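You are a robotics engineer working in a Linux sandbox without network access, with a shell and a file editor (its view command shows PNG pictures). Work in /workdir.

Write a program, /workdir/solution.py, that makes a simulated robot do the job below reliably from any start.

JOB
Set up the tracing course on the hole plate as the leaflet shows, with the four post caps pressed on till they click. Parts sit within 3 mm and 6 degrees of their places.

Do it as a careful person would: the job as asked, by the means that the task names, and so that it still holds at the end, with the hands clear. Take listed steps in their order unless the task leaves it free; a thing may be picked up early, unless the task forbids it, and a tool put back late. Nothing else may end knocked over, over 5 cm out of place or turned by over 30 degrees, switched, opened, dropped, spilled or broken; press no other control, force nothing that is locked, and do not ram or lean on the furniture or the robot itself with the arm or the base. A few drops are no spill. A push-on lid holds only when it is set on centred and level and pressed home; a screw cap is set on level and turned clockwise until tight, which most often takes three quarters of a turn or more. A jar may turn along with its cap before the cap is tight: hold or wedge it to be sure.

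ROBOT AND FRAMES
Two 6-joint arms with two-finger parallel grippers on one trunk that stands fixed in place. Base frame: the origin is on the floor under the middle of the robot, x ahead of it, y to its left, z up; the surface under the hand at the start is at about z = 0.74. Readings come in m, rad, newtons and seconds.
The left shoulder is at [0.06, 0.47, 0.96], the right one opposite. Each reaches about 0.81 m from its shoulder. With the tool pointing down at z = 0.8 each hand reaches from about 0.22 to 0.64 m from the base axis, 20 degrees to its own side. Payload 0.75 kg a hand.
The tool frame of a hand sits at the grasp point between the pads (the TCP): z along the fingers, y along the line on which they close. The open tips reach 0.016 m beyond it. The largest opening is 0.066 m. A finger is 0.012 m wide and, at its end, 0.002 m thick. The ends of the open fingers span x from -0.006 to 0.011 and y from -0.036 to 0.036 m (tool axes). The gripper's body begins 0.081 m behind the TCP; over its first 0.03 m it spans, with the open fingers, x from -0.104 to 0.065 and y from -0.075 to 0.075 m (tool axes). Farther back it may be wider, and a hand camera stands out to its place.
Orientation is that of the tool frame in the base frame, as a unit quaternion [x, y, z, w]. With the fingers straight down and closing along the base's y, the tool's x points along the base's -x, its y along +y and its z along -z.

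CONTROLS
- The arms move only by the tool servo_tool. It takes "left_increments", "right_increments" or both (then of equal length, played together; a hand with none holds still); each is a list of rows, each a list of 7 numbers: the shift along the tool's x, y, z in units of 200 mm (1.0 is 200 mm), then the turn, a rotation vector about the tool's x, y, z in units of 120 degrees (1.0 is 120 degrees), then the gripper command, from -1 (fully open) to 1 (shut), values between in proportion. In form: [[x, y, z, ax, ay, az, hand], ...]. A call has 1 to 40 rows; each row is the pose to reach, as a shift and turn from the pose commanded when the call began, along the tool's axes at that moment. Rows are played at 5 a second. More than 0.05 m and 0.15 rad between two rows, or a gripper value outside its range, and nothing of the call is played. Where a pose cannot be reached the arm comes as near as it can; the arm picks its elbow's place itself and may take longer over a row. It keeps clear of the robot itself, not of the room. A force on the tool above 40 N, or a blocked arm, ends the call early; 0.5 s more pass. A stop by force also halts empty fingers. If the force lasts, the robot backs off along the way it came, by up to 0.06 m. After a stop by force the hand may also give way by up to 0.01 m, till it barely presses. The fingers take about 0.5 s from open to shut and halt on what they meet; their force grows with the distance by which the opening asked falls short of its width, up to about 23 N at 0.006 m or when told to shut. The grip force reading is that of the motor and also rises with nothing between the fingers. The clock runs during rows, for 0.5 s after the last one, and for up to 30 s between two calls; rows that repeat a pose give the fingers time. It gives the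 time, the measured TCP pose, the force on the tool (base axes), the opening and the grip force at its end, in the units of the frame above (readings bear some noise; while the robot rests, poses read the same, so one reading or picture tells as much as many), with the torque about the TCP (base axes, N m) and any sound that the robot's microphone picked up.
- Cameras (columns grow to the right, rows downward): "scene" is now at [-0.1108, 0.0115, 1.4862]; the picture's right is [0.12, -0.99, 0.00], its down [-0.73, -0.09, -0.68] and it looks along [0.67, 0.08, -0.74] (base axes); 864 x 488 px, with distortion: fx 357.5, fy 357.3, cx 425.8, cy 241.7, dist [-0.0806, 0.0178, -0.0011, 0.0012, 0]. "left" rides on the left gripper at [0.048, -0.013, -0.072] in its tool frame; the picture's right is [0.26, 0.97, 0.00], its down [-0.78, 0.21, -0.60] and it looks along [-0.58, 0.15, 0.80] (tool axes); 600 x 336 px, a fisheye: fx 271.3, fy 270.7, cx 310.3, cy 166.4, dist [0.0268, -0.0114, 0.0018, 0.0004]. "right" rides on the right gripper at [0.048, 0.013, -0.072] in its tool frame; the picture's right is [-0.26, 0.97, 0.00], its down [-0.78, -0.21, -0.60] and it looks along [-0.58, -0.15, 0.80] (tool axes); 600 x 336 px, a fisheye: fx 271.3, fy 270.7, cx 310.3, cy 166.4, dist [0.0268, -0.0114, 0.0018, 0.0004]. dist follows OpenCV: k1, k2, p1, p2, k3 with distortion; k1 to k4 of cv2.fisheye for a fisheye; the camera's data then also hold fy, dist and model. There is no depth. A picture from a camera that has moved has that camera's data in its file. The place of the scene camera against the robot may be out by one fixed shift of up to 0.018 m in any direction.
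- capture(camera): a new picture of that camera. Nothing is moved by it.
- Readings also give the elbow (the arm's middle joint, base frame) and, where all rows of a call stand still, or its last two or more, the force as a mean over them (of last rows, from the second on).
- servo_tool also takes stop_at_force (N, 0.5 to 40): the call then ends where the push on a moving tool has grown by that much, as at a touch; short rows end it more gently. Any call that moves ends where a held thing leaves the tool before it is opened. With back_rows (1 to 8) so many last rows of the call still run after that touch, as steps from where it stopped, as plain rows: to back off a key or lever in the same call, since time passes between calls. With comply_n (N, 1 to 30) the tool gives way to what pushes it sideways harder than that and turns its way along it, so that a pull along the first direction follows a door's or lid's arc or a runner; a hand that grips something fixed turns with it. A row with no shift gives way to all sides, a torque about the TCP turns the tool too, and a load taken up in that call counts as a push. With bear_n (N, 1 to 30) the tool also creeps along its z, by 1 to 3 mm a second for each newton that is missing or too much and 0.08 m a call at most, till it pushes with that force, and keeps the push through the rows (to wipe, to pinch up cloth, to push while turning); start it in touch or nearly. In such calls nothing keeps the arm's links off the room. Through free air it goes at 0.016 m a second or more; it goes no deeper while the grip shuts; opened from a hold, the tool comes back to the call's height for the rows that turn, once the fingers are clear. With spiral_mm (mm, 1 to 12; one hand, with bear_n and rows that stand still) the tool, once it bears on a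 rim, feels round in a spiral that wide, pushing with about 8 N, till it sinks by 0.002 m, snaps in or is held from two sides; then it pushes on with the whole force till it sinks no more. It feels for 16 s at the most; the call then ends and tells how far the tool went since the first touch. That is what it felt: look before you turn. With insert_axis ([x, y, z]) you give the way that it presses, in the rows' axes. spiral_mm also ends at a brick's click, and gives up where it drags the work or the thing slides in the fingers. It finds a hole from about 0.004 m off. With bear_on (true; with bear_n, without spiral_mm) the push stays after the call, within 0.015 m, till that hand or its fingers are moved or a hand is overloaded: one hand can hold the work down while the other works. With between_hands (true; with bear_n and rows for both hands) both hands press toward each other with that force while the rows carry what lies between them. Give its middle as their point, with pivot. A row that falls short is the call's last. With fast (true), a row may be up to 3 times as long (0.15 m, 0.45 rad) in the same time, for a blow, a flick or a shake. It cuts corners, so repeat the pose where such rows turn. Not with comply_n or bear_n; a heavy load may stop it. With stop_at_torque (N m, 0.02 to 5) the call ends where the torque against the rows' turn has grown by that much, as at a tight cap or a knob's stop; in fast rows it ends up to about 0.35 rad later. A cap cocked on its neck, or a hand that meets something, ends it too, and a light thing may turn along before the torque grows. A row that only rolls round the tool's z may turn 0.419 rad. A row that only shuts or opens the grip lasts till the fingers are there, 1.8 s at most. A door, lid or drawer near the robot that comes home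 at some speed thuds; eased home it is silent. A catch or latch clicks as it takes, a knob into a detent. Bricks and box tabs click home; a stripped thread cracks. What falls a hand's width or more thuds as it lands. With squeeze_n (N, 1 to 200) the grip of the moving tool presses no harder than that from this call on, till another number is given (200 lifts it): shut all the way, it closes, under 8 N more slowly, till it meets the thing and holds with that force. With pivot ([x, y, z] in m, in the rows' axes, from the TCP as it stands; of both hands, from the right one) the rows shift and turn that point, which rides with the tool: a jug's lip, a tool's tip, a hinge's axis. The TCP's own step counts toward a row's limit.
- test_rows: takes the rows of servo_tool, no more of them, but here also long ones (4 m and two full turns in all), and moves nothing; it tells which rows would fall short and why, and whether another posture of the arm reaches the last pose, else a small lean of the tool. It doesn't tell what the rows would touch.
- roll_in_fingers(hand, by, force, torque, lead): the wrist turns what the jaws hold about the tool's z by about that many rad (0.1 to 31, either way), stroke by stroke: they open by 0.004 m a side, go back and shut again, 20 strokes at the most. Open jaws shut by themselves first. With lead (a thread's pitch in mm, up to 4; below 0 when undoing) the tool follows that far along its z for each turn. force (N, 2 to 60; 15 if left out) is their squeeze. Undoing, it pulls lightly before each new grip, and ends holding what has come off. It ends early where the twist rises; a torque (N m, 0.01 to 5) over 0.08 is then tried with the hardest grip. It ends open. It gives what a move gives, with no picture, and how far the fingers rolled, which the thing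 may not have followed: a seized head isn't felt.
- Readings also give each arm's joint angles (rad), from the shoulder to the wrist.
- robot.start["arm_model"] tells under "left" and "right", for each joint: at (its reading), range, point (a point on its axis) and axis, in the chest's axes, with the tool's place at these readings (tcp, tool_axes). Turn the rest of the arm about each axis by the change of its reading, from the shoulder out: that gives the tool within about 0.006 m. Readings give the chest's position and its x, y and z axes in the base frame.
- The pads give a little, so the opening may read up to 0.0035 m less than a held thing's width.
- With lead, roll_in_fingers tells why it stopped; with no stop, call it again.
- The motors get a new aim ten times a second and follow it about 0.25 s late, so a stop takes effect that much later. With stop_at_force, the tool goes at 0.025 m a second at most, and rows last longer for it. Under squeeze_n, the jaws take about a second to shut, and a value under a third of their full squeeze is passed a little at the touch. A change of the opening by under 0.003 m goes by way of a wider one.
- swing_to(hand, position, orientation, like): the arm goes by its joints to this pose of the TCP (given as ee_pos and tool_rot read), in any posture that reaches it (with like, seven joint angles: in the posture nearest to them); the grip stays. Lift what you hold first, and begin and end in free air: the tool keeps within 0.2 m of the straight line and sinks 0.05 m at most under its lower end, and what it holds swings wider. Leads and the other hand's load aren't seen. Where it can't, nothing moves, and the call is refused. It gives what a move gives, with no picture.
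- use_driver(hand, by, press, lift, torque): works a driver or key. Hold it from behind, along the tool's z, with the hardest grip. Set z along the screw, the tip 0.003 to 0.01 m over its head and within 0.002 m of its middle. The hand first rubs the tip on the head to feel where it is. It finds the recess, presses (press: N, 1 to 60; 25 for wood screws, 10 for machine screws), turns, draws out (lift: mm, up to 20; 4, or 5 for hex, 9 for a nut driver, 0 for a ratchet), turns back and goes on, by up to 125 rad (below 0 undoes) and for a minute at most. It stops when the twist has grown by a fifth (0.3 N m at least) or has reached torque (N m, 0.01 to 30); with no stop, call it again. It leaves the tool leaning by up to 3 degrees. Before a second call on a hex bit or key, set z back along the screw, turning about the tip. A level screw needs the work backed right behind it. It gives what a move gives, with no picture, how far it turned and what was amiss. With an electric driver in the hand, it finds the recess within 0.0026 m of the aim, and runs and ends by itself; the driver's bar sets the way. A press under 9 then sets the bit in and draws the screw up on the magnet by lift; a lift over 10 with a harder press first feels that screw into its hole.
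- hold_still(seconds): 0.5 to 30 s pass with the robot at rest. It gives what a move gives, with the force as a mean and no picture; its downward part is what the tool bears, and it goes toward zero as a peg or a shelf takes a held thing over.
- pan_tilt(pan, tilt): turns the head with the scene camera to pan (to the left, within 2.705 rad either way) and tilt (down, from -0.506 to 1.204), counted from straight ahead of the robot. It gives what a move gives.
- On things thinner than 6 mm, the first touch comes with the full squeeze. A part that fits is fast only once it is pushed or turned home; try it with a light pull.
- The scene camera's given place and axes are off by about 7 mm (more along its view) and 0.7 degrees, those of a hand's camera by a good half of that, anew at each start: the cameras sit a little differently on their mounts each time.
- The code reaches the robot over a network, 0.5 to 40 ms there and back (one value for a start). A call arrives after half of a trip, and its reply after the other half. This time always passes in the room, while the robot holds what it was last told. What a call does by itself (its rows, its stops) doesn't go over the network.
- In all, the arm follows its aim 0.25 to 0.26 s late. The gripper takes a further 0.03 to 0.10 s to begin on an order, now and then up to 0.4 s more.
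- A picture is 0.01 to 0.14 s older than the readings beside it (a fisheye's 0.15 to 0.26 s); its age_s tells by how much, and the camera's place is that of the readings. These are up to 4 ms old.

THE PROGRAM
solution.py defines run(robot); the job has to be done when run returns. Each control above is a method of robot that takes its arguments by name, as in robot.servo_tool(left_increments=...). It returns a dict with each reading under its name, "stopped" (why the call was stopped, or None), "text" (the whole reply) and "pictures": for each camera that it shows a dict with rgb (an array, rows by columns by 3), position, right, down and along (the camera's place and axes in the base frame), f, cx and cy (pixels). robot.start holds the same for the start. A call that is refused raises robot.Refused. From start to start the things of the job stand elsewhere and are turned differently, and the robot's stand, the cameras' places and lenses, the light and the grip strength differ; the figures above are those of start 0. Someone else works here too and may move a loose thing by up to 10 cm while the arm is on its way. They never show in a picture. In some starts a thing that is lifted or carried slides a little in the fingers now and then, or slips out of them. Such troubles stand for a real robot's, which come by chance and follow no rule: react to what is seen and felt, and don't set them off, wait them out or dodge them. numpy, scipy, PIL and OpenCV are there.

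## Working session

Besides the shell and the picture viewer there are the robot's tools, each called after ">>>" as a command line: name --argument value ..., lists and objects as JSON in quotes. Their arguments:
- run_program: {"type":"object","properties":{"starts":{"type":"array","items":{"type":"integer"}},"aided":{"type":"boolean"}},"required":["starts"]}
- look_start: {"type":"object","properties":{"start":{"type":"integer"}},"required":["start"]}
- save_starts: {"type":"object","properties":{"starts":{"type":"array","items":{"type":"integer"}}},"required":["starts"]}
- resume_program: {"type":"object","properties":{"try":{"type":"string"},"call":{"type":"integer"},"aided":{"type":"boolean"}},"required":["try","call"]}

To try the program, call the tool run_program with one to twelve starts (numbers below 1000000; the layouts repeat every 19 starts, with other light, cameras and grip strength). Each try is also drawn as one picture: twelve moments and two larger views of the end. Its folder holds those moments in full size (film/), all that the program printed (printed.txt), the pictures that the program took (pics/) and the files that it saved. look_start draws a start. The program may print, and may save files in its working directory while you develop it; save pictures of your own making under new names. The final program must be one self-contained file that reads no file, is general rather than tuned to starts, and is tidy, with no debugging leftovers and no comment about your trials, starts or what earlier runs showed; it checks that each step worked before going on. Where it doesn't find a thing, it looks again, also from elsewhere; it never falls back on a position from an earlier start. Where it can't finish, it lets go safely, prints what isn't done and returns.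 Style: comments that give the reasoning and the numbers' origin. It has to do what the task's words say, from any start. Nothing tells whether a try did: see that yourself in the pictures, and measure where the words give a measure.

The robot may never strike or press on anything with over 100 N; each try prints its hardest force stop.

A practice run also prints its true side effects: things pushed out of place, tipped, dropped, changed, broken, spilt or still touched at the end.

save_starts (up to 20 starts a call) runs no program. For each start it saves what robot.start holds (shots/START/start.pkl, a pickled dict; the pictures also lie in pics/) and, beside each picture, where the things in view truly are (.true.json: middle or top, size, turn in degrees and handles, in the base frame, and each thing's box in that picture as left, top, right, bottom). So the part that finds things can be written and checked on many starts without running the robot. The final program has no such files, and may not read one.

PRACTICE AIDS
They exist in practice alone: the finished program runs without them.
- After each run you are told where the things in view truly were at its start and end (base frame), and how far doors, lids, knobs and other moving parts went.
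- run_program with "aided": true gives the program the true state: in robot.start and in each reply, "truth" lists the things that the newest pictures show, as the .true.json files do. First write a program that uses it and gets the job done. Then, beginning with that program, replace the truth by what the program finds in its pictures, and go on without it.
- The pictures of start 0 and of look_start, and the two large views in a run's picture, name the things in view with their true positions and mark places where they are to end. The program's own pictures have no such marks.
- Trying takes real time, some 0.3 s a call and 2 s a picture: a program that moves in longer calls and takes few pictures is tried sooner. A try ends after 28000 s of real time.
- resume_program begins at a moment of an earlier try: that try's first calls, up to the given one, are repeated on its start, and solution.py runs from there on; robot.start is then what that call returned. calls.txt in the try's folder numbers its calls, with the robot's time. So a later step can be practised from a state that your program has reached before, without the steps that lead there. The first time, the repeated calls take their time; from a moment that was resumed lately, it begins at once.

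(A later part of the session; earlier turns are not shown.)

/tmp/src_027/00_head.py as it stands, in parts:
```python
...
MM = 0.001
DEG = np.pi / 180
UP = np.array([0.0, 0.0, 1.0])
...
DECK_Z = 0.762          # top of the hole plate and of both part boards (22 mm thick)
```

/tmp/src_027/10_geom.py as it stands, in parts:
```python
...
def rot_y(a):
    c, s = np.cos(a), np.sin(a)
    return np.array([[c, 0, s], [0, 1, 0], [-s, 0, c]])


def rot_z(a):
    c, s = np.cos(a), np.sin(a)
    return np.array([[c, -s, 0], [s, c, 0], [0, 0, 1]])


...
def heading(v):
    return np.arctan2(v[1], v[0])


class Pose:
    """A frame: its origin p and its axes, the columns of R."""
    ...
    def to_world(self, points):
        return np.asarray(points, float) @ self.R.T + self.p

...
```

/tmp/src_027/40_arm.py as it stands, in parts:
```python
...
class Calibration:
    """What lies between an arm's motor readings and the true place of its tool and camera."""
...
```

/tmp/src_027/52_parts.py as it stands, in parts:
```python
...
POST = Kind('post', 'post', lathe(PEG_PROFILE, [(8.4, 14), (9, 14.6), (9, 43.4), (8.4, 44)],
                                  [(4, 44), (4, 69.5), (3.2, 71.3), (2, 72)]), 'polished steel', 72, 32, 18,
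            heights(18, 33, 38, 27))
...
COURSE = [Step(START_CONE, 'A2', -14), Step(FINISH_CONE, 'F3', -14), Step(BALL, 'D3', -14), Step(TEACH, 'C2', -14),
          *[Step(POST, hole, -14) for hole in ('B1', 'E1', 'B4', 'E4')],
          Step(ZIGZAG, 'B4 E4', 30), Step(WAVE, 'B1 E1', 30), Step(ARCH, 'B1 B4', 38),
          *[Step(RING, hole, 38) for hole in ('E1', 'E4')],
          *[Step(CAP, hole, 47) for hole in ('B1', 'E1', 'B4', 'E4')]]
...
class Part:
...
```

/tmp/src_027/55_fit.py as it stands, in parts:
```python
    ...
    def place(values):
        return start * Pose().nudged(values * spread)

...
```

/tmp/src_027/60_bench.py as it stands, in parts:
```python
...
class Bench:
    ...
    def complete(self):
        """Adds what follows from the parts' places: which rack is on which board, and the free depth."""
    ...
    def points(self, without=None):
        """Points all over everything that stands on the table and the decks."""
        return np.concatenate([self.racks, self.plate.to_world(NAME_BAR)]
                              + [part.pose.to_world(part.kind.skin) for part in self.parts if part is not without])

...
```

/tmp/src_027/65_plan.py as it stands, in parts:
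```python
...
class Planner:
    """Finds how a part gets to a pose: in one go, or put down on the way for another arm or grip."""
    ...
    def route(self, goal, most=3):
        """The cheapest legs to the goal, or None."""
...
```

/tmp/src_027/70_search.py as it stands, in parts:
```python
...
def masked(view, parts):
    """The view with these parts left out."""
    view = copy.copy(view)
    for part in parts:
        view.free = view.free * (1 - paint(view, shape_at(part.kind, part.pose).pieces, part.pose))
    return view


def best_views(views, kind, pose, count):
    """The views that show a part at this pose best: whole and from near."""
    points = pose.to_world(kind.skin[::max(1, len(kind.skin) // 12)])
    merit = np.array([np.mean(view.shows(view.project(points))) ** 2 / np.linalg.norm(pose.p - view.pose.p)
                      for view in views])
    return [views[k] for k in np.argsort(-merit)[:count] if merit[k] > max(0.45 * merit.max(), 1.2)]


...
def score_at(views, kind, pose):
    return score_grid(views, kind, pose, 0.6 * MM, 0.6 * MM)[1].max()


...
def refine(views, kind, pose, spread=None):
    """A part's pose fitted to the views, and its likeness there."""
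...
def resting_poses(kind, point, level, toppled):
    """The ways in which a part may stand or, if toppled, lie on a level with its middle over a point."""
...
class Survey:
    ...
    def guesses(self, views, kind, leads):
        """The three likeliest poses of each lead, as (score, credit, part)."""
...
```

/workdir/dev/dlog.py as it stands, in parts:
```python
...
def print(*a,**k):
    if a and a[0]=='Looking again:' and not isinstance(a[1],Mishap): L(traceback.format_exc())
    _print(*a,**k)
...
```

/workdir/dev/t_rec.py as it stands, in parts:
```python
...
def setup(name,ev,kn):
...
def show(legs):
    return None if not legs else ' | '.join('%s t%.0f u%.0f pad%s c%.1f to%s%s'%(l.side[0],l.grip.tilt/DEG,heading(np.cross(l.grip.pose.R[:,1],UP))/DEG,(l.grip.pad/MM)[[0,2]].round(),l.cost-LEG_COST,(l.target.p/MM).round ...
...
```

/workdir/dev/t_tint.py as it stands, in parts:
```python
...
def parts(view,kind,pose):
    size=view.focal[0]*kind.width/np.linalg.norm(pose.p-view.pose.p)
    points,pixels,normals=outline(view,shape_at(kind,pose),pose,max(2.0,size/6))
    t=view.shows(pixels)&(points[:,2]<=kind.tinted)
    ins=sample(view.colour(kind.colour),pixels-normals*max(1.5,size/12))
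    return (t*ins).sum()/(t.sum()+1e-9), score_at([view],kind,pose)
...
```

View /tmp/g.png

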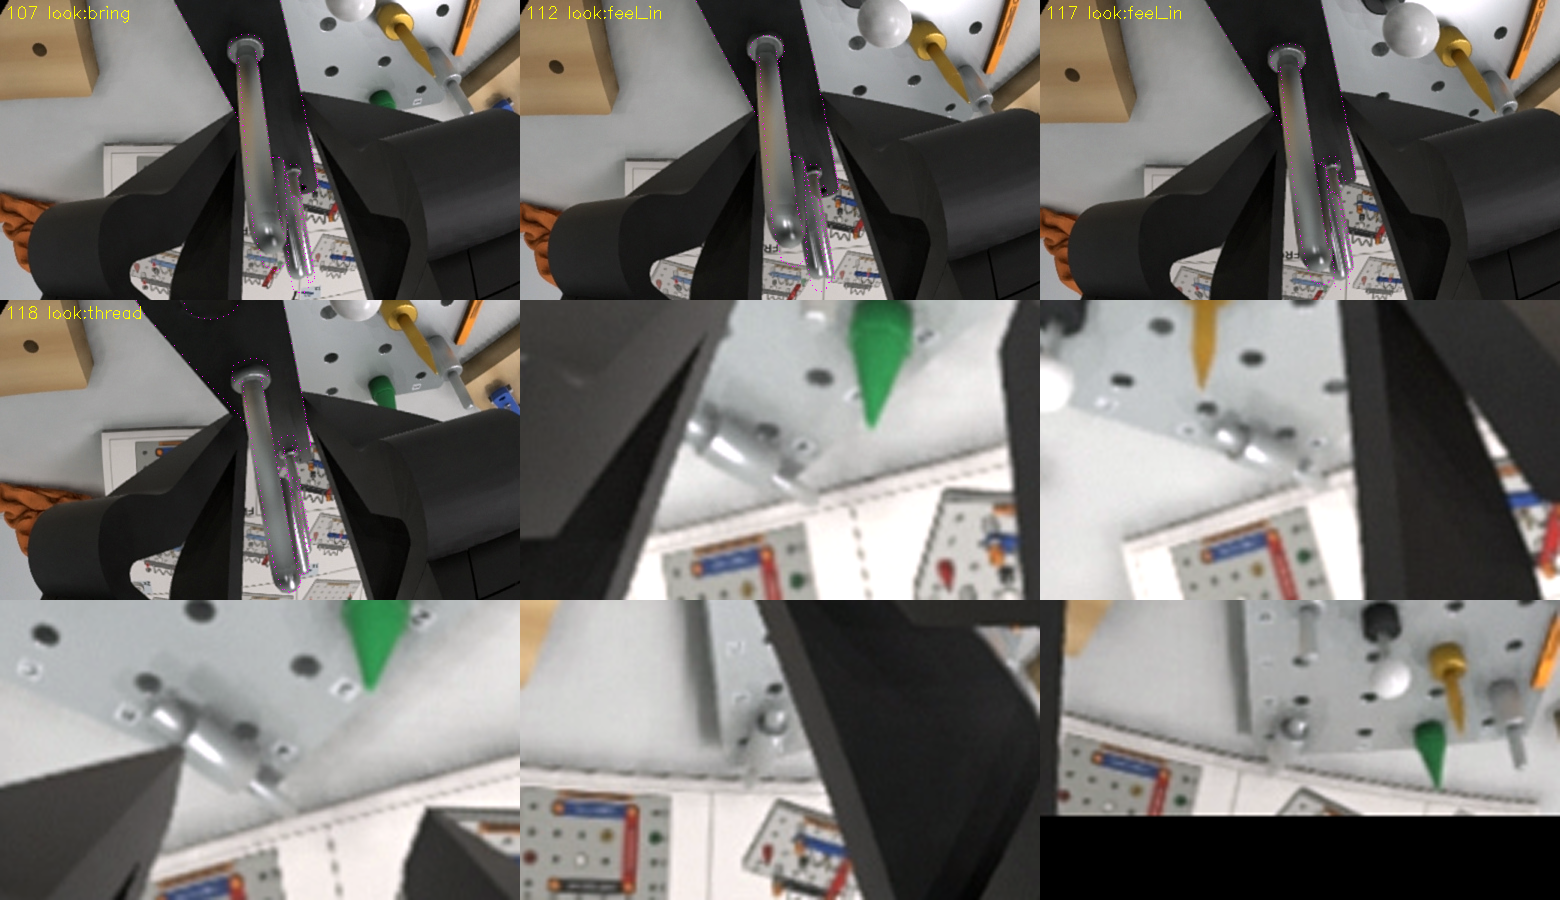

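```bash
cd /workdir/dev && cat > t_feel.py <<'E'
import glob,re,sys,numpy as np
n=0;ok=0
for f in sorted(glob.glob('/workdir/runs/02[3-9]_*/log.txt')):
    head=None
    for l in open(f):
        m=re.match(r't=\d+ (.*?) (left|right) tilt (-?\d+) turn (-?\d+) pad \[(.*?)\]',l)
        if m: head=(m[1][:4],m[3],m[4],m[5].split()[::2])
        m=re.match(r'\s+feel (\w+) #(\d+) aim \[(.*?)\] swing (\d+)',l)
        if m:
            S=[(t,float(a),float(b),F) for t,a,b,F in re.findall(r'(~?)\[[^;]*;(-?[\d.]+),(-?[\d.]+)\|(-?\d+)\]',l)]
            sk=max(abs(a-b) for t,a,b,F in S); n+=1; ok+=m[1]=='True'
            if m[1]=='False' or sk>4.5: print(f.split('/')[3][2:].replace('_start',':'),*head,m[1][0],'sw',m[4],' '.join('%s%.0f,%.0f'%s[:3] for s in S))
print(n,ok)
E
python3 t_feel.py | cut -c1-200; cat > /tmp/v.py <<'E'
from t_rec import *
for ev in (2,3,4,5,6):
    d,views,b,sv,kind=setup('027_start130',ev,'post')
    clear=[masked(v,b.parts) for v in views]
    P=np.array([0.627,-0.088,0.771])
    G=list(sv.guesses(clear,POST,[(resting_poses(POST,P,DECK_Z,True),0.012,0)]))
    out=[]
    for s,c,p in G:
        Q,sc=refine(clear,POST,p.pose); out.append('%.2f>%.2f %s %.0f %s'%(s,sc,(Q.to_world(UP*0.032)/MM).round(),heading(Q.R[:,2])/DEG,[round(float(score_at([v],POST,Q)),2) for v in best_views(clear,POST,Q,4)]))
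    print(ev,out)
E
cp /tmp/v.py t_tmp.py; python3 t_tmp.py; cat src/20_view.py
```

```text
3:58 wave 35 165 ['35.5', '27.'] T sw 8 4,4 5,-2 -1,-7 1,-5 ~-4,-11 -4,-12 ~-15,-22
3:58 wave 35 165 ['35.5', '27.'] F sw 13 7,-2
3:58 wave 35 165 ['35.5', '27.'] F sw 7 -21,9
3:58 wave 35 165 ['35.5', '27.'] F sw 14 -2,-2 4,-5
3:58 wave 35 165 ['35.5', '27.'] F sw 13 -9,2
3:58 wave 35 165 ['35.5', '27.'] F sw 15 8,-0 4,-3 5,-4
3:58 wave 35 165 ['35.5', '27.'] T sw 4 8,2 2,3 -1,1 2,-1 ~-5,-6
3:58 wave 35 165 ['35.5', '27.'] F sw 11 4,-1 8,-2 4,6 3,4 1,2 1,-0 1,-0 ~3,-13
3:58 wave 35 165 ['35.5', '27.'] F sw 6 3,-1 2,-2 -8,-1 -14,-1
3:58 wave 35 165 ['35.5', '27.'] F sw 8 -18,-2
3:60 zigz 20 165 ['35.5', '21.'] F sw 7 8,-3
3:62 arch 20 -150 ['35.5', '21.'] F sw 8 3,4 3,4 2,2 8,-4
3:62 arch 20 -150 ['35.5', '21.'] F sw 8 11,-1 2,1 2,1 ~-4,-5 -1,-0 ~-0,-1 ~-1,4 1,6 -1,3 4,5 7,2 10,-0
3:62 arch -35 0 ['-10.', '7.5'] T sw 3 7,-12 2,3 ~-2,-0 -3,-2 -7,-5
3:67 zigz 30 165 ['35.5', '21.'] T sw 5 6,3 4,2 3,-0 3,-2 ~-6,-11
3:67 wave 5 0 ['0.', '1.5'] T sw 1 3,0 -1,-4 -2,-5 ~-4,-9 -4,-9 ~-7,-12
3:72 wave 45 180 ['35.5', '27.'] F sw 8 1,2 2,1 ~3,-4 ~3,-10
3:72 wave 45 180 ['35.5', '27.'] F sw 16 16,2
3:72 wave 10 0 ['0.', '7.5'] T sw 2 8,0 5,-2 2,-2 2,-1 ~-2,-6 -4,-6 -5,-7
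3:73 zigz 10 0 ['0.', '7.5'] F sw 4 3,2 0,-1 -0,-1 -3,-2 -3,-1 ~-2,-12
3:73 zigz 10 0 ['0.', '7.5'] F sw 10 2,3 1,2 ~-0,-2 -0,-1 ~-1,-2 ~-3,-2 ~-3,-2 ~-4,-2 ~-3,-2 ~-3,-2 ~-3,-5 -4,-6 ~-3,-9 ~-3,-12
3:73 zigz 10 0 ['0.', '7.5'] F sw 14 2,-0 1,-2 1,-2 ~-2,-2 -2,-2 ~-3,-2 ~-3,-2 ~-3,-3 -3,-3 ~-2,-9 ~-2,-10 ~-2,-11
3:73 zigz 10 0 ['0.', '7.5'] F sw 15 4,4 2,1 -0,-2 -0,-2 ~-1,-2 -2,-2 ~-3,-2 ~-3,-2 ~-3,-2 ~-3,-2 ~-3,-2 ~-3,-2 ~-3,-2 ~-3,-2
3:73 zigz 10 0 ['0.', '7.5'] F sw 13 3,3 2,1 -0,-1 -1,-1 ~-2,-2 -2,-2 ~-3,-2 ~-3,-2 ~-3,-2 ~-3,-2 ~-3,-2 ~-3,-2 ~-3,-2 ~-3,-2
3:73 zigz 10 0 ['0.', '7.5'] F sw 12 2,1 1,-0 -1,-2 -2,-2 -2,-2 ~-3,-2 ~-3,-2 ~-3,-2 ~-3,-2 ~-3,-2 ~-3,-2 ~-3,-2 ~-3,-2 ~-3,-2
3:73 zigz 10 0 ['0.', '7.5'] F sw 11 1,-0 -1,-1 -1,-2 ~-2,-2 ~-3,-2 ~-3,-2 ~-3,-2 ~-3,-2 ~-3,-2 ~-3,-2 ~-3,-2 ~-3,-2 ~-3,-2 ~-3,-2
3:73 zigz 10 0 ['0.', '7.5'] F sw 6 0,-1 -1,-2 -2,-2 ~-3,-2 ~-3,-2 ~-3,-1 ~-3,-1 ~-5,-1 ~-8,-4 -9,-4 ~-13,-2
3:73 zigz 10 0 ['0.', '7.5'] F sw 4 4,3 2,2 -1,-2 -1,-2 ~-3,-2 ~-3,-2 ~-4,-2 ~-3,-2 ~-3,-2 ~-3,-2 ~-3,-2 ~-4,-2 ~-3,-2 ~-3,-2
3:73 zigz 10 0 ['0.', '7.5'] F sw 2 1,-1 -1,-1 -1,-1 ~-3,-2 ~-3,-2 ~-3,-2 ~-3,-2 ~-3,-2 ~-3,-2 ~-3,-2 ~-3,-2 ~-3,-2 ~-3,-2 ~-3,-2
3:73 zigz 10 0 ['0.', '7.5'] F sw 2 2,1 2,1 ~-1,-2 -1,-1 ~-3,-1 ~-3,-1 ~-3,-2 ~-3,-2 ~-3,-2 ~-3,-2 ~-3,-1 ~-3,-2 ~-3,-2 ~-3,-2
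3:73 zigz 10 0 ['0.', '7.5'] F sw 5 3,2 1,-0 -1,-1 -1,-2 ~-2,-2 ~-2,-1 ~-3,-2 -2,-3 ~-2,-11
3:73 wave 30 150 ['35.5', '21.'] T sw 3 6,3 4,2 0,-1 3,-3 ~-1,-7 -1,-7 ~-4,-11 -8,-13
3:73 wave 30 150 ['35.5', '21.'] F sw 9 2,3 1,2 1,1 4,0 2,-2 1,-2 5,-2 5,-2 5,-2 4,-2 3,-2 7,-2
3:73 wave 30 150 ['35.5', '21.'] F sw 17 6,-2 8,-2
3:73 arch 45 165 ['35.5', '27.'] F sw 15 2,4 2,1 2,-0 ~0,-4 0,-5 ~10,-12
3:73 arch 45 165 ['35.5', '27.'] F sw 15 -0,4 6,-3
3:73 arch 45 165 ['35.5', '27.'] F sw 18 4,-1 2,-6
3:74 wave 25 0 ['-10.', '1.5'] F sw 4 -0,-0 -2,-3 -2,-2 ~-1,-11
4:76 zigz 5 0 ['0.', '1.5'] T sw 1 4,6 3,6 -0,2 -3,-1 -6,-1 ~-14,-8
4:77 wave 35 165 ['35.5', '27.'] F sw 14 0,-2 ~11,-6
4:77 wave 35 165 ['35.5', '27.'] T sw 15 -6,-13
4:85 wave 5 0 ['0.', '1.5'] T sw 2 0,-1 -2,-1 -3,-1 ~-5,-3 -5,-4 ~-4,-10 ~-4,-11 ~-7,-16
4:88 wave 45 150 ['35.5', '27.'] T sw 7 1,2 0,-0 -0,-1 ~-2,-1 -1,-1 ~-3,-1 ~-4,-1 ~-6,-1 ~-8,-1 ~-6,-1 ~-11,-6
4:88 wave 45 150 ['35.5', '27.'] T sw 6 3,3 2,1 ~2,-3 ~-2,-6 -2,-6 ~-4,-7 -7,-9
4:89 wave 20 0 ['-10.', '1.5'] T sw 1 0,-0 0,-0 ~-2,-3 -2,-3 ~-6,-11
4:90 wave 10 0 ['10.', '7.5'] T sw 5 4,2 3,2 -2,-5 -1,-5 ~-5,-18
5:79 arch 20 -150 ['35.5', '21.'] T sw 4 -1,1 -4,-1 -10,-5
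5:83 zigz 40 0 ['-20.', '4.'] T sw 4 2,1 -1,-2 -1,-2 ~-3,-8 -6,-12
5:87 zigz 15 0 ['0.', '4.'] F sw 7 4,2 1,-1 -1,-2 -0,-2 ~-2,-6 -3,-10 ~-2,-18
5:87 zigz 15 0 ['0.', '4.'] F sw 11 -1,-2 -1,-2 ~-2,-2 ~-2,-2 ~-2,-2 ~-2,-2 ~-2,-1 ~-2,-2 ~-2,-2 ~-2,-2 ~-2,-2 ~-2,-1 ~-1,-8 ~-3,-12
5:87 zigz 15 0 ['0.', '4.'] F sw 13 4,4 1,1 -1,-2 -2,-2 ~-2,-2 ~-1,-1 ~-2,-2 ~-2,-2 ~-2,-1 ~-2,-2 ~-2,-2 ~-2,-2 ~-2,-2 ~-2,-1
5:87 zigz 15 0 ['0.', '4.'] F sw 13 2,2 -1,-1 -1,-1 ~-1,-1 ~-1,-1 ~-1,-1 ~-1,-1 ~-1,-1 ~-1,-1 ~-1,-1 ~-1,-1 ~-1,-1 ~-1,-1 ~-1,-1
5:91 wave 10 0 ['0.', '7.5'] F sw 7 1,0 -0,-0 -0,-1 ~-10,-0
5:93 zigz 20 165 ['35.5', '21.'] F sw 6 4,3 6,0 6,-0 5,-2 3,-5 3,-6
5:93 zigz 20 165 ['35.5', '21.'] F sw 17 6,1 4,-1 1,-4 8,-9
5:93 zigz 20 165 ['35.5', '21.'] F sw 18 5,0 4,1 4,-5
5:96 wave 40 165 ['35.5', '21.'] T sw 10 2,4 3,3 2,1 2,-1 ~-5,-10 -4,-9 ~-6,-15
6:103 zigz 15 0 ['0.', '4.'] T sw 5 2,0 1,-0 ~-2,-4 -2,-5 ~-2,-5 ~-3,-5 -2,-8 ~-7,-18
6:106 zigz 15 0 ['0.', '4.'] F sw 4 1,1 -0,-2 -1,-2 ~-4,-2 -4,-2 ~-4,-2 ~-3,-2 ~-4,-2 ~-3,-12
6:106 zigz 15 0 ['0.', '4.'] F sw 3 4,-1 3,-2 2,-2 1,-2 -2,-4 -4,-4 -4,-2 ~-4,-2 ~-4,-2 ~-4,-2 ~-4,-2 ~-4,-2 ~-4,-2 ~-4,-2
6:106 zigz 15 0 ['0.', '4.'] F sw 3 -2,-2 -3,-2 ~-4,-2 ~-4,-2 ~-4,-2 -4,-2 ~-4,-2 ~-4,-2 ~-4,-2 ~-4,-2 ~-4,-2 ~-4,-2 ~-3,-2 ~-3,-2
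6:106 zigz 15 0 ['0.', '4.'] F sw 3 0,-1 -1,-2 -3,-4 -3,-4 ~-4,-4 ~-3,-2 ~-3,-2 ~-3,-2 ~-4,-2 ~-3,-2 ~-3,-2 ~-3,-2 ~-3,-2 ~-3,-2
6:106 zigz 15 0 ['0.', '4.'] F sw 3 2,2 -0,-2 -1,-2 ~-2,-4 -2,-4 ~-3,-4 ~-3,-5 ~-2,-5 ~-2,-5 ~-2,-5 ~-3,-5 ~-2,-5 ~-2,-5 ~-2,-5
6:111 arch 45 165 ['35.5', '27.'] F sw 9 3,3 2,1 5,-1 2,-3 4,-6
6:95 zigz 10 0 ['0.', '1.5'] F sw 8 4,2 2,0 2,-4 ~-2,-13
6:95 zigz 10 0 ['0.', '1.5'] F sw 9 0,3 -2,-0 -3,-2 -3,-2 ~-3,-2 ~-3,-5 -3,-5 ~-3,-5 ~-3,-7 ~-3,-5 ~-2,-4 ~-3,-5 ~-3,-6 ~-3,-8
6:95 zigz 10 0 ['0.', '1.5'] F sw 13 4,3 0,-0 -2,-3 -2,-4 ~-3,-1 ~-3,-6 -3,-6 ~-2,-13
6:97 zigz 50 0 ['-10.', '1.5'] F sw 10 1,2 -0,0 -0,-0 ~0,-19
6:97 zigz 50 0 ['-10.', '1.5'] F sw 9 3,2 1,-0 -1,-2 0,-0 ~-1,-2 ~0,0 ~-0,-2 0,0 ~0,-0 ~0,-0 ~-0,-1 ~-0,-1 ~0,-0 ~1,1
6:97 zigz 50 0 ['-10.', '1.5'] F sw 12 4,3 1,1 2,3 0,-2 -0,-1 ~0,0 ~1,0 ~1,0 ~1,0 ~1,0 ~0,0 ~1,0 ~1,0 ~1,0
6:97 zigz 50 0 ['-10.', '1.5'] F sw 12 1,0 1,0 ~1,1 ~1,1 ~1,0 ~1,1 ~1,0 ~1,0 ~1,0 ~1,0 ~1,0 ~1,0 ~1,0 ~1,-0
6:97 zigz 50 0 ['-10.', '1.5'] F sw 13 2,1 1,1 ~1,1 ~1,1 ~1,1 ~1,1 ~1,0 ~1,1 ~1,0 ~1,1 ~1,1 ~1,1 ~1,1 ~1,0
6:97 zigz 50 0 ['-10.', '1.5'] F sw 15 1,0 1,2 ~2,2 ~1,0 1,0 ~1,0 ~1,-0 ~1,0 ~1,0 ~1,0 ~1,0 ~1,0 ~2,0 ~2,0
7:113 wave 25 0 ['0.', '1.5'] T sw 1 4,3 3,3 1,-0 -2,-4 -3,-4 ~-6,-12
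7:114 wave 35 0 ['-10.', '1.5'] F sw 7 -0,-2 -1,-2 -2,-3 ~-3,-13
7:114 wave 35 0 ['-10.', '1.5'] F sw 12 0,-2 0,-2 ~-1,-4 -2,-4 ~-1,-6 ~-2,-14
7:115 zigz 35 165 ['35.5', '27.'] F sw 9 3,4 0,-1 0,-1 ~2,-5 ~-0,-6 -1,-6 ~1,-8
7:115 wave 35 165 ['35.5', '27.'] T sw 5 4,2 4,-0 3,-2 3,-2 ~3,-2 3,-2 4,-2 3,-2 3,-2 4,-2 4,-2 -3,-3 -16,-7
7:116 zigz 50 0 ['-10.', '4.'] F sw 4 1,0 -0,0 ~-10,-3 -10,-2
7:117 zigz 30 0 ['-20.', '1.5'] F sw 9 -3,-4 -2,-5 ~-4,-21
7:117 wave 5 0 ['0.', '1.5'] F sw 4 2,1 0,-2 -2,-4 -2,-4 ~-2,-13
7:117 wave 5 0 ['0.', '1.5'] T sw 11 1,1 -0,0 -2,-3 -2,-4 ~-3,-8 -2,-9 ~-5,-15
7:125 zigz 15 0 ['0.', '4.'] F sw 9 -1,-1 -1,-2 ~-6,1 ~-11,-4 -10,-3 ~-18,-2
7:130 zigz 25 0 ['0.', '7.5'] F sw 7 2,-0 1,-1 1,-2 ~-0,-4 -0,-3 ~-1,-4 ~-1,-6 ~-2,-9 ~-3,-10 0,-16
7:131 wave 25 0 ['-10.', '1.5'] T sw 2 3,3 0,-0 0,-1 ~-1,-8 -1,-8 ~-5,-12 -5,-12 ~-7,-14
211 148
2 ['0.36>0.33 [616. -78. 771.] -177 [0.4, 0.39, 0.2, 0.23]', '0.36>0.28 [622. -96. 771.] 17 [0.3, 0.26, 0.31, 0.2]', '0.32>0.28 [616. -98. 772.] 1 [0.25, 0.34, 0.27, 0.26]']
3 ['0.36>0.31 [628. -98. 771.] 12 [0.32, 0.26, 0.36, 0.33]', '0.35>0.33 [628. -76. 771.] -164 [0.32, 0.28, 0.42]', '0.32>0.30 [622. -90. 771.] 5 [0.34, 0.26, 0.3, 0.37]']
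4 ['0.34>0.38 [615. -95. 772.] -166 [0.35, 0.38, 0.41, 0.35]', '0.33>0.27 [616. -96. 771.] -153 [0.27, 0.37, 0.18, 0.42]', '0.32>0.30 [621. -97. 770.] 15 [0.28, 0.39, 0.23, 0.31]']
5 ['0.37>0.39 [622. -94. 771.] 13 [0.46, 0.34]', '0.37>0.38 [616. -95. 771.] -166 [0.45, 0.31]', '0.32>0.31 [618. -95. 771.] -151 [0.3, 0.32]']
6 ['0.34>0.33 [ 640. -100.  771.] -88 [0.24, 0.27, 0.34, 0.42]', '0.33>0.30 [617. -97. 771.] 1 [0.34, 0.31, 0.25, 0.24]', '0.32>0.31 [ 628. -101.  770.] -166 [0.36, 0.27, 0.31, 0.25]']


# ---------------------------------------------------------------- pictures

# log(red / green) and log(blue / green) of each material under white light, then their tolerances.
COLOURS = {'red': (1.1, -0.08, 0.5, 0.25), 'green': (-0.85, -0.53, 0.5, 0.3), 'blue': (-0.48, 0.62, 0.3, 0.35),
           'orange': (0.52, -1.25, 0.18, 0.55), 'brass': (0.25, -0.95, 0.15, 0.48), 'wood': (0.18, -0.3, 0.11, 0.15),
           'steel': (0.03, -0.04, 0.11, 0.17), 'polished steel': (0.075, -0.12, 0.12, 0.2), 'black': (0, 0, 0.2, 0.25)}


def white_of(picture):
    """A camera's colour cast: the table, plate and walls that fill its picture are grey."""
    pixels = np.asarray(picture['rgb'], np.float32)[::3, ::3].reshape(-1, 3)
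    top = pixels.max(axis=1)
    greys = pixels[(np.ptp(pixels, axis=1) < 0.25 * top) & (top > 80) & (top < 240)]
    return np.median(greys / greys[:, 1:2], axis=0) if len(greys) else np.ones(3, np.float32)


def given_camera(picture):
    axes = np.stack([picture['right'], picture['down'], picture['along']], axis=1)
    return Pose(picture['position'], Rotation.from_matrix(axes).as_matrix())


class View:
    """A picture with its lens and our best knowledge of where it was taken from."""

    def __init__(self, picture, pose, white=1.0):
        self.rgb = np.asarray(picture['rgb'], np.float32) / white
        self.colours = {}                                   # the last one worked out
        self.pose = pose
        self.fisheye = picture['model'] == 'fisheye'
        self.dist = np.array(picture['dist'], float)
        self.focal = np.array([picture['f'], picture['fy']], float)
        self.centre = np.array([picture['cx'], picture['cy']], float)
        self.grey = self.rgb.mean(axis=2)
        smooth = cv2.GaussianBlur(self.rgb, (0, 0), 0.6)
        level = 32 * (cv2.GaussianBlur(self.grey, (0, 0), 5)[..., None] + 25)
        self.slope_x, self.slope_y = (cv2.Scharr(smooth, -1, *order) / level for order in ((1, 0), (0, 1)))
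        self.free = np.ones(self.grey.shape, np.uint8)      # pixels that show the room
        if self.fisheye:
            # The lens's image circle ends about 300 px from the middle of the picture.
            rows, cols = np.indices(self.grey.shape)
            self.free[np.hypot(cols - cols.mean(), rows - rows.mean()) > 288] = 0

    def project(self, points, pose=None):
        x, y, z = np.moveaxis((pose or self.pose).to_local(points), -1, 0)
        k = self.dist
        if self.fisheye:
            r = np.hypot(x, y) + 1e-12
            t = np.arctan2(r, z)
            t2 = np.minimum(t * t, 2.5)
            scale = t * (1 + t2 * (k[0] + t2 * (k[1] + t2 * (k[2] + t2 * k[3])))) / r
            a, b = x * scale, y * scale
        else:
            x, y = x / np.maximum(z, 1e-3), y / np.maximum(z, 1e-3)
            r2 = x * x + y * y
            scale = 1 + r2 * (k[0] + r2 * (k[1] + r2 * k[4]))
            a = x * scale + 2 * k[2] * x * y + k[3] * (r2 + 2 * x * x)
            b = y * scale + k[2] * (r2 + 2 * y * y) + 2 * k[3] * x * y
        return np.stack([a, b], axis=-1) * self.focal + self.centre

    def rays(self, pixels):
        pixels = np.asarray(pixels, float).reshape(-1, 1, 2)
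        lens = np.array([[self.focal[0], 0, self.centre[0]], [0, self.focal[1], self.centre[1]], [0, 0, 1]])
        undistort = cv2.fisheye.undistortPoints if self.fisheye else cv2.undistortPoints
        flat = undistort(pixels, lens, self.dist).reshape(-1, 2)
        return unit(np.c_[flat, np.ones(len(flat))]) @ self.pose.R.T

    def on_level(self, pixels, z):
        """Where the pixels' rays meet the level plane at height z."""
        rays = self.rays(pixels)
        return self.pose.p + rays * ((z - self.pose.p[2]) / np.minimum(rays[:, 2], -1e-3))[:, None]

    def shows(self, pixels):
        return sample(self.free, pixels, cv2.INTER_NEAREST) > 0

    def colour(self, name):
        """How much (0 to 1) each pixel looks like this material."""
        if name not in self.colours:
            red, green, blue = cv2.split(np.log(cv2.GaussianBlur(self.rgb, (0, 0), 0.6) + 8))
            u, v, u_range, v_range = COLOURS[name]
            like = 1 / (1 + (((red - green - u) / u_range) ** 2 + ((blue - green - v) / v_range) ** 2) ** 2)
            if name == 'black':     # black parts have a third of the table's brightness, steel in shadow 0.6
                like /= 1 + (self.grey / (0.52 * np.median(self.grey[self.free > 0]) + 1)) ** 8
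            self.colours.clear()
            self.colours[name] = like.astype(np.float32)
        return self.colours[name]

    def patches(self, name):
        """Like colour, but steel counts only where it stands out from the greys around it."""
        if 'steel' not in name:
            return self.colour(name)
        around = cv2.medianBlur(np.uint8(np.clip(self.rgb, 0, 255)), 61)
        change = np.abs(np.log((cv2.GaussianBlur(self.rgb, (0, 0), 1) + 8) / (around + np.float32(8)))).max(axis=2)
        return cv2.dilate(np.clip(change / 0.2, 0, 1), disc(1)) * self.colour(name)


def sample(image, pixels, mode=cv2.INTER_LINEAR):
    """The image's values at pixels of any shape [..., 2]; zero outside it."""
    shape = pixels.shape[:-1]
    flat = np.clip(pixels.reshape(-1, 2), -1e4, 1e4).astype(np.float32)
    count = len(flat)
    flat = np.pad(flat, ((0, -count % 512 if count else 512), (0, 0))).reshape(-1, 512, 2)
    values = cv2.remap(image, flat, None, mode)
    return values.reshape(-1, *image.shape[2:])[:count].reshape(*shape, *image.shape[2:])


def level_grid(x_range, y_range, z, step):
    x, y = np.meshgrid(np.arange(*x_range, step), np.arange(*y_range, step), indexing='ij')
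    return np.stack([x, y, np.full_like(x, z)], axis=-1)


def disc(radius):
    return cv2.getStructuringElement(cv2.MORPH_ELLIPSE, (2 * radius + 1, 2 * radius + 1))
```

```bash
cd /workdir/dev && cat > t_feel2.py <<'E'
import glob,re,sys,collections,numpy as np
np.set_printoptions(precision=1,suppress=True,linewidth=200)
B=collections.defaultdict(list)
for f in sorted(glob.glob('/workdir/runs/02[3-9]_*/log.txt')):
    head=None
    for l in open(f):
        m=re.match(r't=\d+ (.*?) (left|right) tilt (-?\d+) turn (-?\d+) pad \[(.*?)\]',l)
        if m: head=(m[1][:4],m[2],int(m[3]),m[5].split()[0]=='35.5',float(m[5].split()[2])); tries=0
        m=re.match(r'\s+feel (\w+) #(\d+) aim \[(.*?)\] swing (\d+)',l)
        if m:
            S=np.array(re.findall(r'\[(-?[\d.]+),(-?[\d.]+),(-?[\d.]+);(-?[\d.]+),(-?[\d.]+)\|',l),float); tries+=1
            if m[1]=='True':
                B[head[0],head[3],head[1]].append([*S[-1,:3],tries,head[2]])
                if tries>1 and not head[3]: print(f.split('/')[3],head,tries,m[2],'aim',m[3],'in at',S[-1,:3])
for k in sorted(B):
    a=np.array(B[k]); print(k,len(a),'mean',a[:,:3].mean(0),'sd',a[:,:3].std(0),'first',(a[:,3]==1).sum(),'slope x/tilt %.3f'%np.polyfit(a[:,4],a[:,0],1)[0])
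E
python3 t_feel2.py 2>/dev/null; sed -n '/def nudge/,$p' src/40_arm.py
```

```text
023_start74 ('wave', 'left', 25, False, 1.5) 2 100 aim -0.4 -0.4 in at [-1.5 -0.3 -2.1]
025_start87 ('zigz', 'left', 15, False, 4.0) 5 148 aim 1.2 1.2 in at [ 0.   0.5 -1. ]
025_start91 ('wave', 'right', 10, False, 7.5) 2 113 aim  0.4 -0.  in at [-0.2 -0.3  0.8]
026_start106 ('zigz', 'left', 15, False, 4.0) 6 162 aim 2.  0.4 in at [2.7 1.2 0.4]
026_start95 ('zigz', 'left', 10, False, 1.5) 4 118 aim -1.2  0.8 in at [-1.7  1.6  1.5]
027_start114 ('wave', 'left', 35, False, 1.5) 3 127 aim -0.4 -0.4 in at [-0.5 -0.3  1.5]
027_start116 ('zigz', 'left', 50, False, 4.0) 2 91 aim  0.4 -0.4 in at [ 0.1 -0.2 -0.7]
027_start117 ('zigz', 'left', 30, False, 1.5) 2 93 aim -0.4  0.4 in at [-1.   0.5  0.5]
027_start117 ('wave', 'left', 5, False, 1.5) 2 112 aim -0.4 -0.4 in at [-1.2 -0.7  0.4]
027_start125 ('zigz', 'left', 15, False, 4.0) 2 102 aim  0.4 -0.  in at [1.3 0.3 0.7]
('arch', False, 'left') 25 mean [-0.4  0.1  0.2] sd [0.6 0.8 0.9] first 25 slope x/tilt -0.017
('arch', False, 'right') 13 mean [-0.3 -0.4 -0.4] sd [0.7 0.8 1.1] first 13 slope x/tilt -0.024
('arch', True, 'left') 7 mean [0.7 1.  1.1] sd [0.6 1.1 0.9] first 6 slope x/tilt -0.014
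 ** On entry to DLASCL parameter number  4 had an illegal value
    def nudge(self, goal, point, drop, force=0.0, stir=0.0):
        """One fine step: a point of the tool goes down by drop and sideways to its place at the goal.

        Waist and elbow stick and slip by millimetres, so they are left to rest on their friction.
        The shoulder gives the height and only ever goes down, so its friction stays the same. The
        wrist has almost none and does the steering, at a third of a degree of tilt per millimetre.
        force is what the tool bears already; the wrist gives way under it. With stir, the wrist
        circles the point that far on the way, which shakes a hole's rim off the tip of a stem.
        """
        care = np.array([0.2 * MM, 0.2 * MM, 0.5 * MM, 1.5 * DEG, 1.5 * DEG, self.yaw_slack])
        slopes = jacobian(self.side, self.q + self.cal.x[:6], self.tool.to_world(point))
        miss = self.miss(goal, point)
        step = np.zeros(6)
        miss[2] = -drop
        if drop > 0:
            step[1] = max(np.linalg.lstsq(slopes[:, [1, 3, 4, 5]] / care[:, None], miss / care, rcond=None)[0][0], 0)
        rest = [0, 1, 3, 4, 5]
        left = miss - slopes[:, 1] * step[1] * (force < 2)
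        step[3:] = np.linalg.lstsq(slopes[rest, 3:] / care[rest, None], left[rest] / care[rest], rcond=None)[0]
        was = self.lag(self.q, self.way)
        self.way = np.where(np.abs(step) > 0.04 * DEG, np.sign(step), 0)
        self.way[1] = 1 if drop > 0 else 0.3
        lag = self.lag(self.q, self.way)
        command = inverse(self.side, self.commanded) + step - (lag - was)
        command[3:] = (self.q + step - lag - self.stray - COMPLIANCE * slopes[2] * force)[3:]
        share = np.linspace(0, 1, 25 if stir else 2)[1:, None]
        rows = command - step * (1 - share)
        # Three turns of 1.6 s, slow enough for motors that are 0.25 s late. Where the fingers lean,
        # a swing that way would also go up and down, so it is cut short.
        turns = np.exp(6j * np.pi * share) * stir * np.minimum(6 * np.minimum(share, 1 - share), 1)
        axes = self.tool.R
        circle = turns.real * axes[:, 1] + turns.imag * axes[:, 0] / (1 + 5 * abs(axes[2, 0]))
        rows[:, 3:] += circle[:, :2] @ np.linalg.pinv(slopes[[0, 1, 5], 3:])[:, :2].T
        self.command(rows)

    def settle(self, goal, point, slack):
        """Brings a point of the tool, in free air, to within slack of its place at the goal, from above.

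        Every call lands about a millimetre off, and 0.6 of that error recurs in the next one.
        Friction swallows two steps at the most, so after three the tool has touched down, with about 4 N.
        It is then lifted and brought to rest just above that height, and True is returned.
        """
        touched, stuck = False, 0
        for _ in range(3):
            miss = self.miss(goal, point)
            close = np.hypot(*miss[:2]) <= 3 * MM and np.linalg.norm(miss[3:]) <= 2.5 * DEG
            if not (close and -12 * MM < miss[2] < 2 * slack):
                if miss[2] > -11 * MM:
                    self.line(goal.shifted(13 * MM * UP), 0.01)
                self.line(goal.shifted(6 * MM * UP), 0.01)
            for _ in range(6):
                self.stray = 0.6 * self.extra_lag()
                miss = self.miss(goal, point)
                if miss[2] > 2 * slack:
                    break
                low_enough = miss[2] > -1.2 * slack
                if low_enough and np.hypot(*miss[:2]) < slack and abs(miss[5]) < 1.3 * self.yaw_slack:
                    return touched
                self.nudge(goal, point, 0 if low_enough else max(-miss[2] - 1 * MM, 0.8 * MM))
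                stuck = 0 if low_enough or self.miss(goal, point)[2] - miss[2] > 0.45 * MM else stuck + 1
                if stuck == 3:
                    goal, touched, stuck = goal.shifted(-miss[2] * UP), True, 0
                    self.line(goal.shifted(14 * MM * UP), 0.01)
                    break
        return touched

    def lower(self, goal, point, force, step, stir=0.0):
        """Lets the tool down in steps till it is at the goal, a click is heard or it stands with this force."""
        bearing = 0.0
        for _ in range(30):
            left = -self.miss(goal, point)[2]
            if left < 0.5 * MM or self.clicked:
                break
            self.nudge(goal, point, step if bearing > 2 else min(left, step), max(bearing, 0), stir * (bearing > 2.5))
            self.stray[3:] *= 0.6
            bearing = self.bearing()
            if bearing > force and left + self.miss(goal, point)[2] < 1.2 * MM or bearing > force + 6:
                break

    def relax(self):
        """Takes the strain off all joints, so that the hand does not jump when the fingers open."""
        self.way[:] = 0
        self.command([self.q - self.lag(self.q, self.way) - self.stray * [0, 1, 0, 1, 1, 0]])

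    def lowest(self, tool):
        return tool.to_world(np.r_[hand_skin(self.gap), self.load])[:, 2].min()

    def raised(self, tool, height):
        """The pose, lifted till hand and load are above that height."""
        return tool.shifted(max(0.0, height - self.lowest(tool)) * UP)

    def backed_off(self, tool, height):
        """The pose, drawn back along the fingers till hand and load are above that height."""
        return tool.shifted(max(0.0, height - self.lowest(tool)) * tool.R[:, 2] / tool.R[2, 2])

    def travel(self, goal, height, opening=None):
        """Rises to that height and goes by the joints to the goal, or as near above it as that allows."""
        self.parked = False
        if self.lowest(self.tool) < height - 8 * MM:
            self.line(self.raised(self.tool, height), 0.02)
        start, end = self.q, self.motors(self.raised(goal, height))
        count = int(np.max(np.abs(end - start) / [0.06, 0.06, 0.08, 0.12, 0.12, 0.12])) + 1
        joints = [start + (end - start) * (k + 1) / count for k in range(count)]
        for q in joints:
            while self.lowest(forward(self.side, q + self.cal.x[:6])) < height - 5 * MM:
                q[1] -= 0.005
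        self.follow(joints, opening)

    def swing(self, goal):
        """A move by the robot's own planner; it also pins the commanded pose down anew."""
        q = self.motors(goal)
        self.way = np.sign(q - self.q)
        q = q - self.lag(q, self.way)
        pose = forward(self.side, q)
        self.take(self.robot.swing_to(hand=self.side, position=pose.p.tolist(), like=np.insert(q, 2, 0).tolist(),
                                      orientation=Rotation.from_matrix(pose.R).as_quat().tolist()))
        self.commanded = self.read_pose() if self.reply['stopped'] else pose

    def park(self, height):
        """Out of the other arm's way and of the head camera's view."""
        if not self.parked:
            home = Pose([0.33, -0.48 * SIDES[self.side], 1.03], tool_axes(0, 0))
            if self.tool.p[2] < 0.95:
                self.travel(home.shifted(-0.02 * UP), height)
            self.swing(home)
            self.parked = True

    def set_opening(self, opening):
        self.drive([self.commanded], opening)

    def look(self):
        """A picture from the hand, fingers masked out. It is up to 0.26 s old, so the arm rests first."""
        self.take(self.robot.hold_still(seconds=0.5))
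        picture = self.robot.capture(camera=self.side)['pictures'][self.side]
        if self.white is None:
            self.white = white_of(picture)
        view = View(picture, self.tool * self.cal.mount, self.white)
        view.free[cv2.dilate(paint(view, fingers(self.gap), self.tool), disc(4)) > 0] = 0
        return view
```

```bash
cd /workdir/dev && cat > t_tmp.py <<'E'
from t_rec import *
d,views,b,sv,kind=setup('027_start130',3,'post')
R=rot_z(13*DEG)@rot_y(np.pi/2)
P=Part(POST,Pose(np.array([0.627,-0.092,0.771])-0.036*R[:,2],R)); b.parts.append(P); b.complete()
step=[s for s in COURSE if s.kind is kind and s not in [p.step for p in b.parts]][0]
t0=time.time(); print(step.name,show(Planner(b,{s:Calibration(s,x) for s,x in d['cal'].items()},P).route(b.place(step))),time.time()-t0)
# where on the plate can a lying post be recovered from?
rng=np.random.default_rng(0); b.parts.pop()
for k in range(14):
    while True:
        R=rot_z(rng.uniform(0,6.28))@rot_y(np.pi/2); m=b.plate.to_world(np.r_[rng.uniform(-1,1,2)*[0.12,0.085],0.009])
        P=Part(POST,Pose(m-0.032*R[:,2],R))
        if cKDTree(b.points()).query(P.pose.to_world(POST.skin))[0].min()>2*MM: break
    b.parts.append(P); b.complete(); t0=time.time()
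    print((m/MM).round(),round(heading(R[:,2])/DEG),show(Planner(b,{s:Calibration(s,x) for s,x in d['cal'].items()},P).route(b.place(step))),'%.0f'%(time.time()-t0),flush=True); b.parts.pop()
E
python3 t_tmp.py; sed -n '/^class Arm/,/def nudge/p' src/40_arm.py; grep -n 'capture' ../runs/027_start130/calls.txt | sed -n '119,123p'; sed -n '1,3p' ../runs/027_start130/calls.txt
```

```text
post at B4 r t120 u0 pad[ 0. 33.] c3.9 to[ 355. -158.  749.]L | r t50 u0 pad[ 0. 33.] c1.1 to[ 587. -103.  748.] 1.228511095046997
[624. -60. 771.] -51 None 6
[ 570. -139.  771.] -139 r t55 u0 pad[ 0. 27.] c2.2 to[ 587. -103.  748.] 0
[ 479. -120.  771.] -7 r t-110 u0 pad[ 0. 27.] c4.4 to[ 355. -158.  749.]L | r t50 u0 pad[ 0. 33.] c1.1 to[ 587. -103.  748.] 1
[486. -51. 771.] -100 None 6
[ 457. -186.  771.] 175 r t80 u0 pad[ 0. 33.] c4.0 to[ 355. -158.  749.]L | r t50 u0 pad[ 0. 33.] c1.1 to[ 587. -103.  748.] 1
[477. -58. 771.] 129 r t90 u0 pad[ 0. 38.] c5.2 to[ 355. -158.  749.]L | r t50 u0 pad[ 0. 33.] c1.1 to[ 587. -103.  748.] 1
[574. -66. 771.] -40 None 5
[392. -52. 771.] 86 l t45 u0 pad[ 0. 38.] c2.2 to[444. -87. 748.] | r t20 u0 pad[ 0. 33.] c0.0 to[ 587. -103.  748.] 1
[563. -81. 771.] -151 r t-70 u0 pad[ 0. 38.] c5.4 to[ 355. -158.  749.]L | r t50 u0 pad[ 0. 33.] c1.1 to[ 587. -103.  748.] 2
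[ 402. -106.  771.] 72 r t70 u0 pad[ 0. 33.] c3.2 to[ 355. -158.  749.]L | r t50 u0 pad[ 0. 33.] c1.1 to[ 587. -103.  748.] 3
[ 512. -156.  771.] 38 None 5
[ 523. -123.  771.] 179 r t-90 u0 pad[ 0. 27.] c4.8 to[ 355. -158.  749.]L | r t50 u0 pad[ 0. 33.] c1.1 to[ 587. -103.  748.] 1
[606. -69. 771.] -25 None 5
[369. -55. 771.] -26 r t80 u0 pad[ 0. 33.] c3.5 to[ 355. -158.  749.]L | r t50 u0 pad[ 0. 33.] c1.1 to[ 587. -103.  748.] 3
class Arm:
    """One arm, moved in true poses. It keeps track of the pose last commanded, to which rows refer."""

    def __init__(self, robot, side):
        self.robot, self.side = robot, side
        self.cal = Calibration(side)
        self.opening = OPEN                 # the opening last asked for
        self.way = np.zeros(6)              # the direction in which each joint was last driven
        self.stray = np.zeros(6)            # what each joint is expected to lag beyond the usual
        self.yaw_slack = 2 * DEG            # how well fine steps have to keep the tool's heading
        self.load = np.zeros((0, 3))        # points on what the hand holds, in the tool's frame
        self.parked = False
        self.clicked = False                # a click was heard since this was last cleared
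        self.white = None
        self.take(robot.start)
        self.commanded = self.read_pose()

    def read_pose(self):
        return Pose(self.reply[self.side + '_ee_pos'],
                    Rotation.from_quat(self.reply[self.side + '_tool_rot']).as_matrix())

    def take(self, reply):
        """Notes a reply. Joint angles come in steps of 1 mrad, so the finer TCP reading refines them."""
        self.reply = reply
        self.clicked |= bool(re.search('heard:.*(snap|click)', reply['text']))
        q = np.delete(reply[self.side + '_joint angles'], 2)
        read, model = self.read_pose(), forward(self.side, q)
        weight = 1 / np.repeat([0.12 * MM, 0.0008], 3)
        system = np.vstack([jacobian(self.side, q) * weight[:, None], np.eye(6) / 0.0005])
        gap = np.r_[read.p - model.p, vec_of(read.R @ model.R.T)] * weight
        self.q = q + np.linalg.lstsq(system, np.r_[gap, np.zeros(6)], rcond=None)[0]

    @property
    def tool(self):
        return self.cal.tool(self.q)

    @property
    def gap(self):
        return self.reply[self.side + '_opening']

    def lag(self, q, way):
        """Reading minus command of joints that are driven in the direction way (0: left at rest).

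        The joints sag and have friction, both growing with their load. The figures were measured
        by stepping each joint to and fro; a nearly straight elbow shows less friction.
        """
        load = gravity_load(self.side, q)
        sag = np.array([0, 0.15 * load[1], 0.17 * load[2], 0.28 * load[3], 0.03 + 0.3 * load[4], 0])
        bent = np.clip((q[2] - 0.5) / 0.8, 0.2, 1)
        friction = np.array([0.25, 0.095 * load[1], 0.12 * load[2] * bent, 0.1, 0.1, 0.35])
        return (sag - way * friction) * DEG

    def extra_lag(self):
        return self.q - inverse(self.side, self.commanded) - self.lag(self.q, self.way)

    def drive(self, poses, opening=None):
        """Plays commanded poses as rows. A stop, a lost load or a row that falls short raises Mishap."""
        self.opening = self.opening if opening is None else opening
        grip = float(np.clip(1 - 2 * self.opening / OPEN, -1, 1))
        for first in range(0, len(poses), 40):
            steps = [self.commanded.inv() * pose for pose in poses[first:first + 40]]
            rows = [[*map(float, step.p / 0.2), *map(float, vec_of(step.R) / (120 * DEG)), grip] for step in steps]
            self.take(self.robot.servo_tool(**{self.side + '_increments': rows}))
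            self.commanded = poses[first:first + 40][-1]
            if self.reply['stopped']:
                self.commanded = self.read_pose()
                raise Mishap(f"the {self.side} arm was stopped: {self.reply['stopped']}")
            if 'out of reach' in self.reply['text']:
                self.commanded = forward(self.side, self.q - self.lag(self.q, self.way))
                raise Mishap(f'the {self.side} arm fell short')

    def command(self, joints, opening=None):
        """Commands these joint angles one after the other, in rows within the robot's limits."""
        poses, last = [], self.commanded
        for q in joints:
            pose = forward(self.side, np.clip(q, JOINT_LOW + 0.002, JOINT_HIGH - 0.002))
            step = last.inv() * pose
            count = int(max(np.linalg.norm(step.p) / 0.048, np.linalg.norm(vec_of(step.R)) / 0.145)) + 1
            poses += [last.towards(pose, (k + 1) / count) for k in range(count)]
            last = pose
        self.drive(poses, opening)

    def follow(self, joints, opening=None):
        """Drives through these motor angles, each command led by the lag its joint will have."""
        commands, at = [], self.q
        for q in joints:
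            self.way = np.where(np.abs(q - at) > 0.04 * DEG, np.sign(q - at), 0)
            at = np.where(self.way != 0, q, at)
            commands.append(q - self.lag(q, self.way))
        self.command(commands, opening)

    def motors(self, pose):
        q = self.cal.motors(within_reach(self.side, pose))
        if q is None:
            raise Mishap(f'a pose is beyond the {self.side} arm')
        return q

    def line(self, goal, step=0.03):
        """Moves the tool straight to a true pose; it arrives within a few millimetres."""
        start = self.tool
        count = int(max(np.linalg.norm(goal.p - start.p) / step,
                        np.linalg.norm(vec_of(start.R.T @ goal.R)) / 0.1)) + 1
        self.follow([self.motors(start.towards(goal, (k + 1) / count)) for k in range(count)])

    def miss(self, goal, point):
        """The shift of a point of the tool, and the turn, that are still wanting to a goal (base axes)."""
        tool = self.tool
        return np.r_[goal.to_world(point) - tool.to_world(point), vec_of(goal.R @ tool.R.T)]

    def bearing(self):
        """The force (N) with which a tool that is being let down bears, by how the shoulder is held back."""
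        return (self.extra_lag() - self.stray)[1] / (COMPLIANCE[1] * jacobian(self.side, self.q)[2, 1])

    def nudge(self, goal, point, drop, force=0.0, stir=0.0):
651:651 820.4 s capture
655:655 824.7 s capture
676:676 855.1 s capture
679:679 857.5 s capture
682:682 860.3 s capture
1 2.3 s swing_to
2 3.5 s swing_to
3 4.7 s pan_tilt
```

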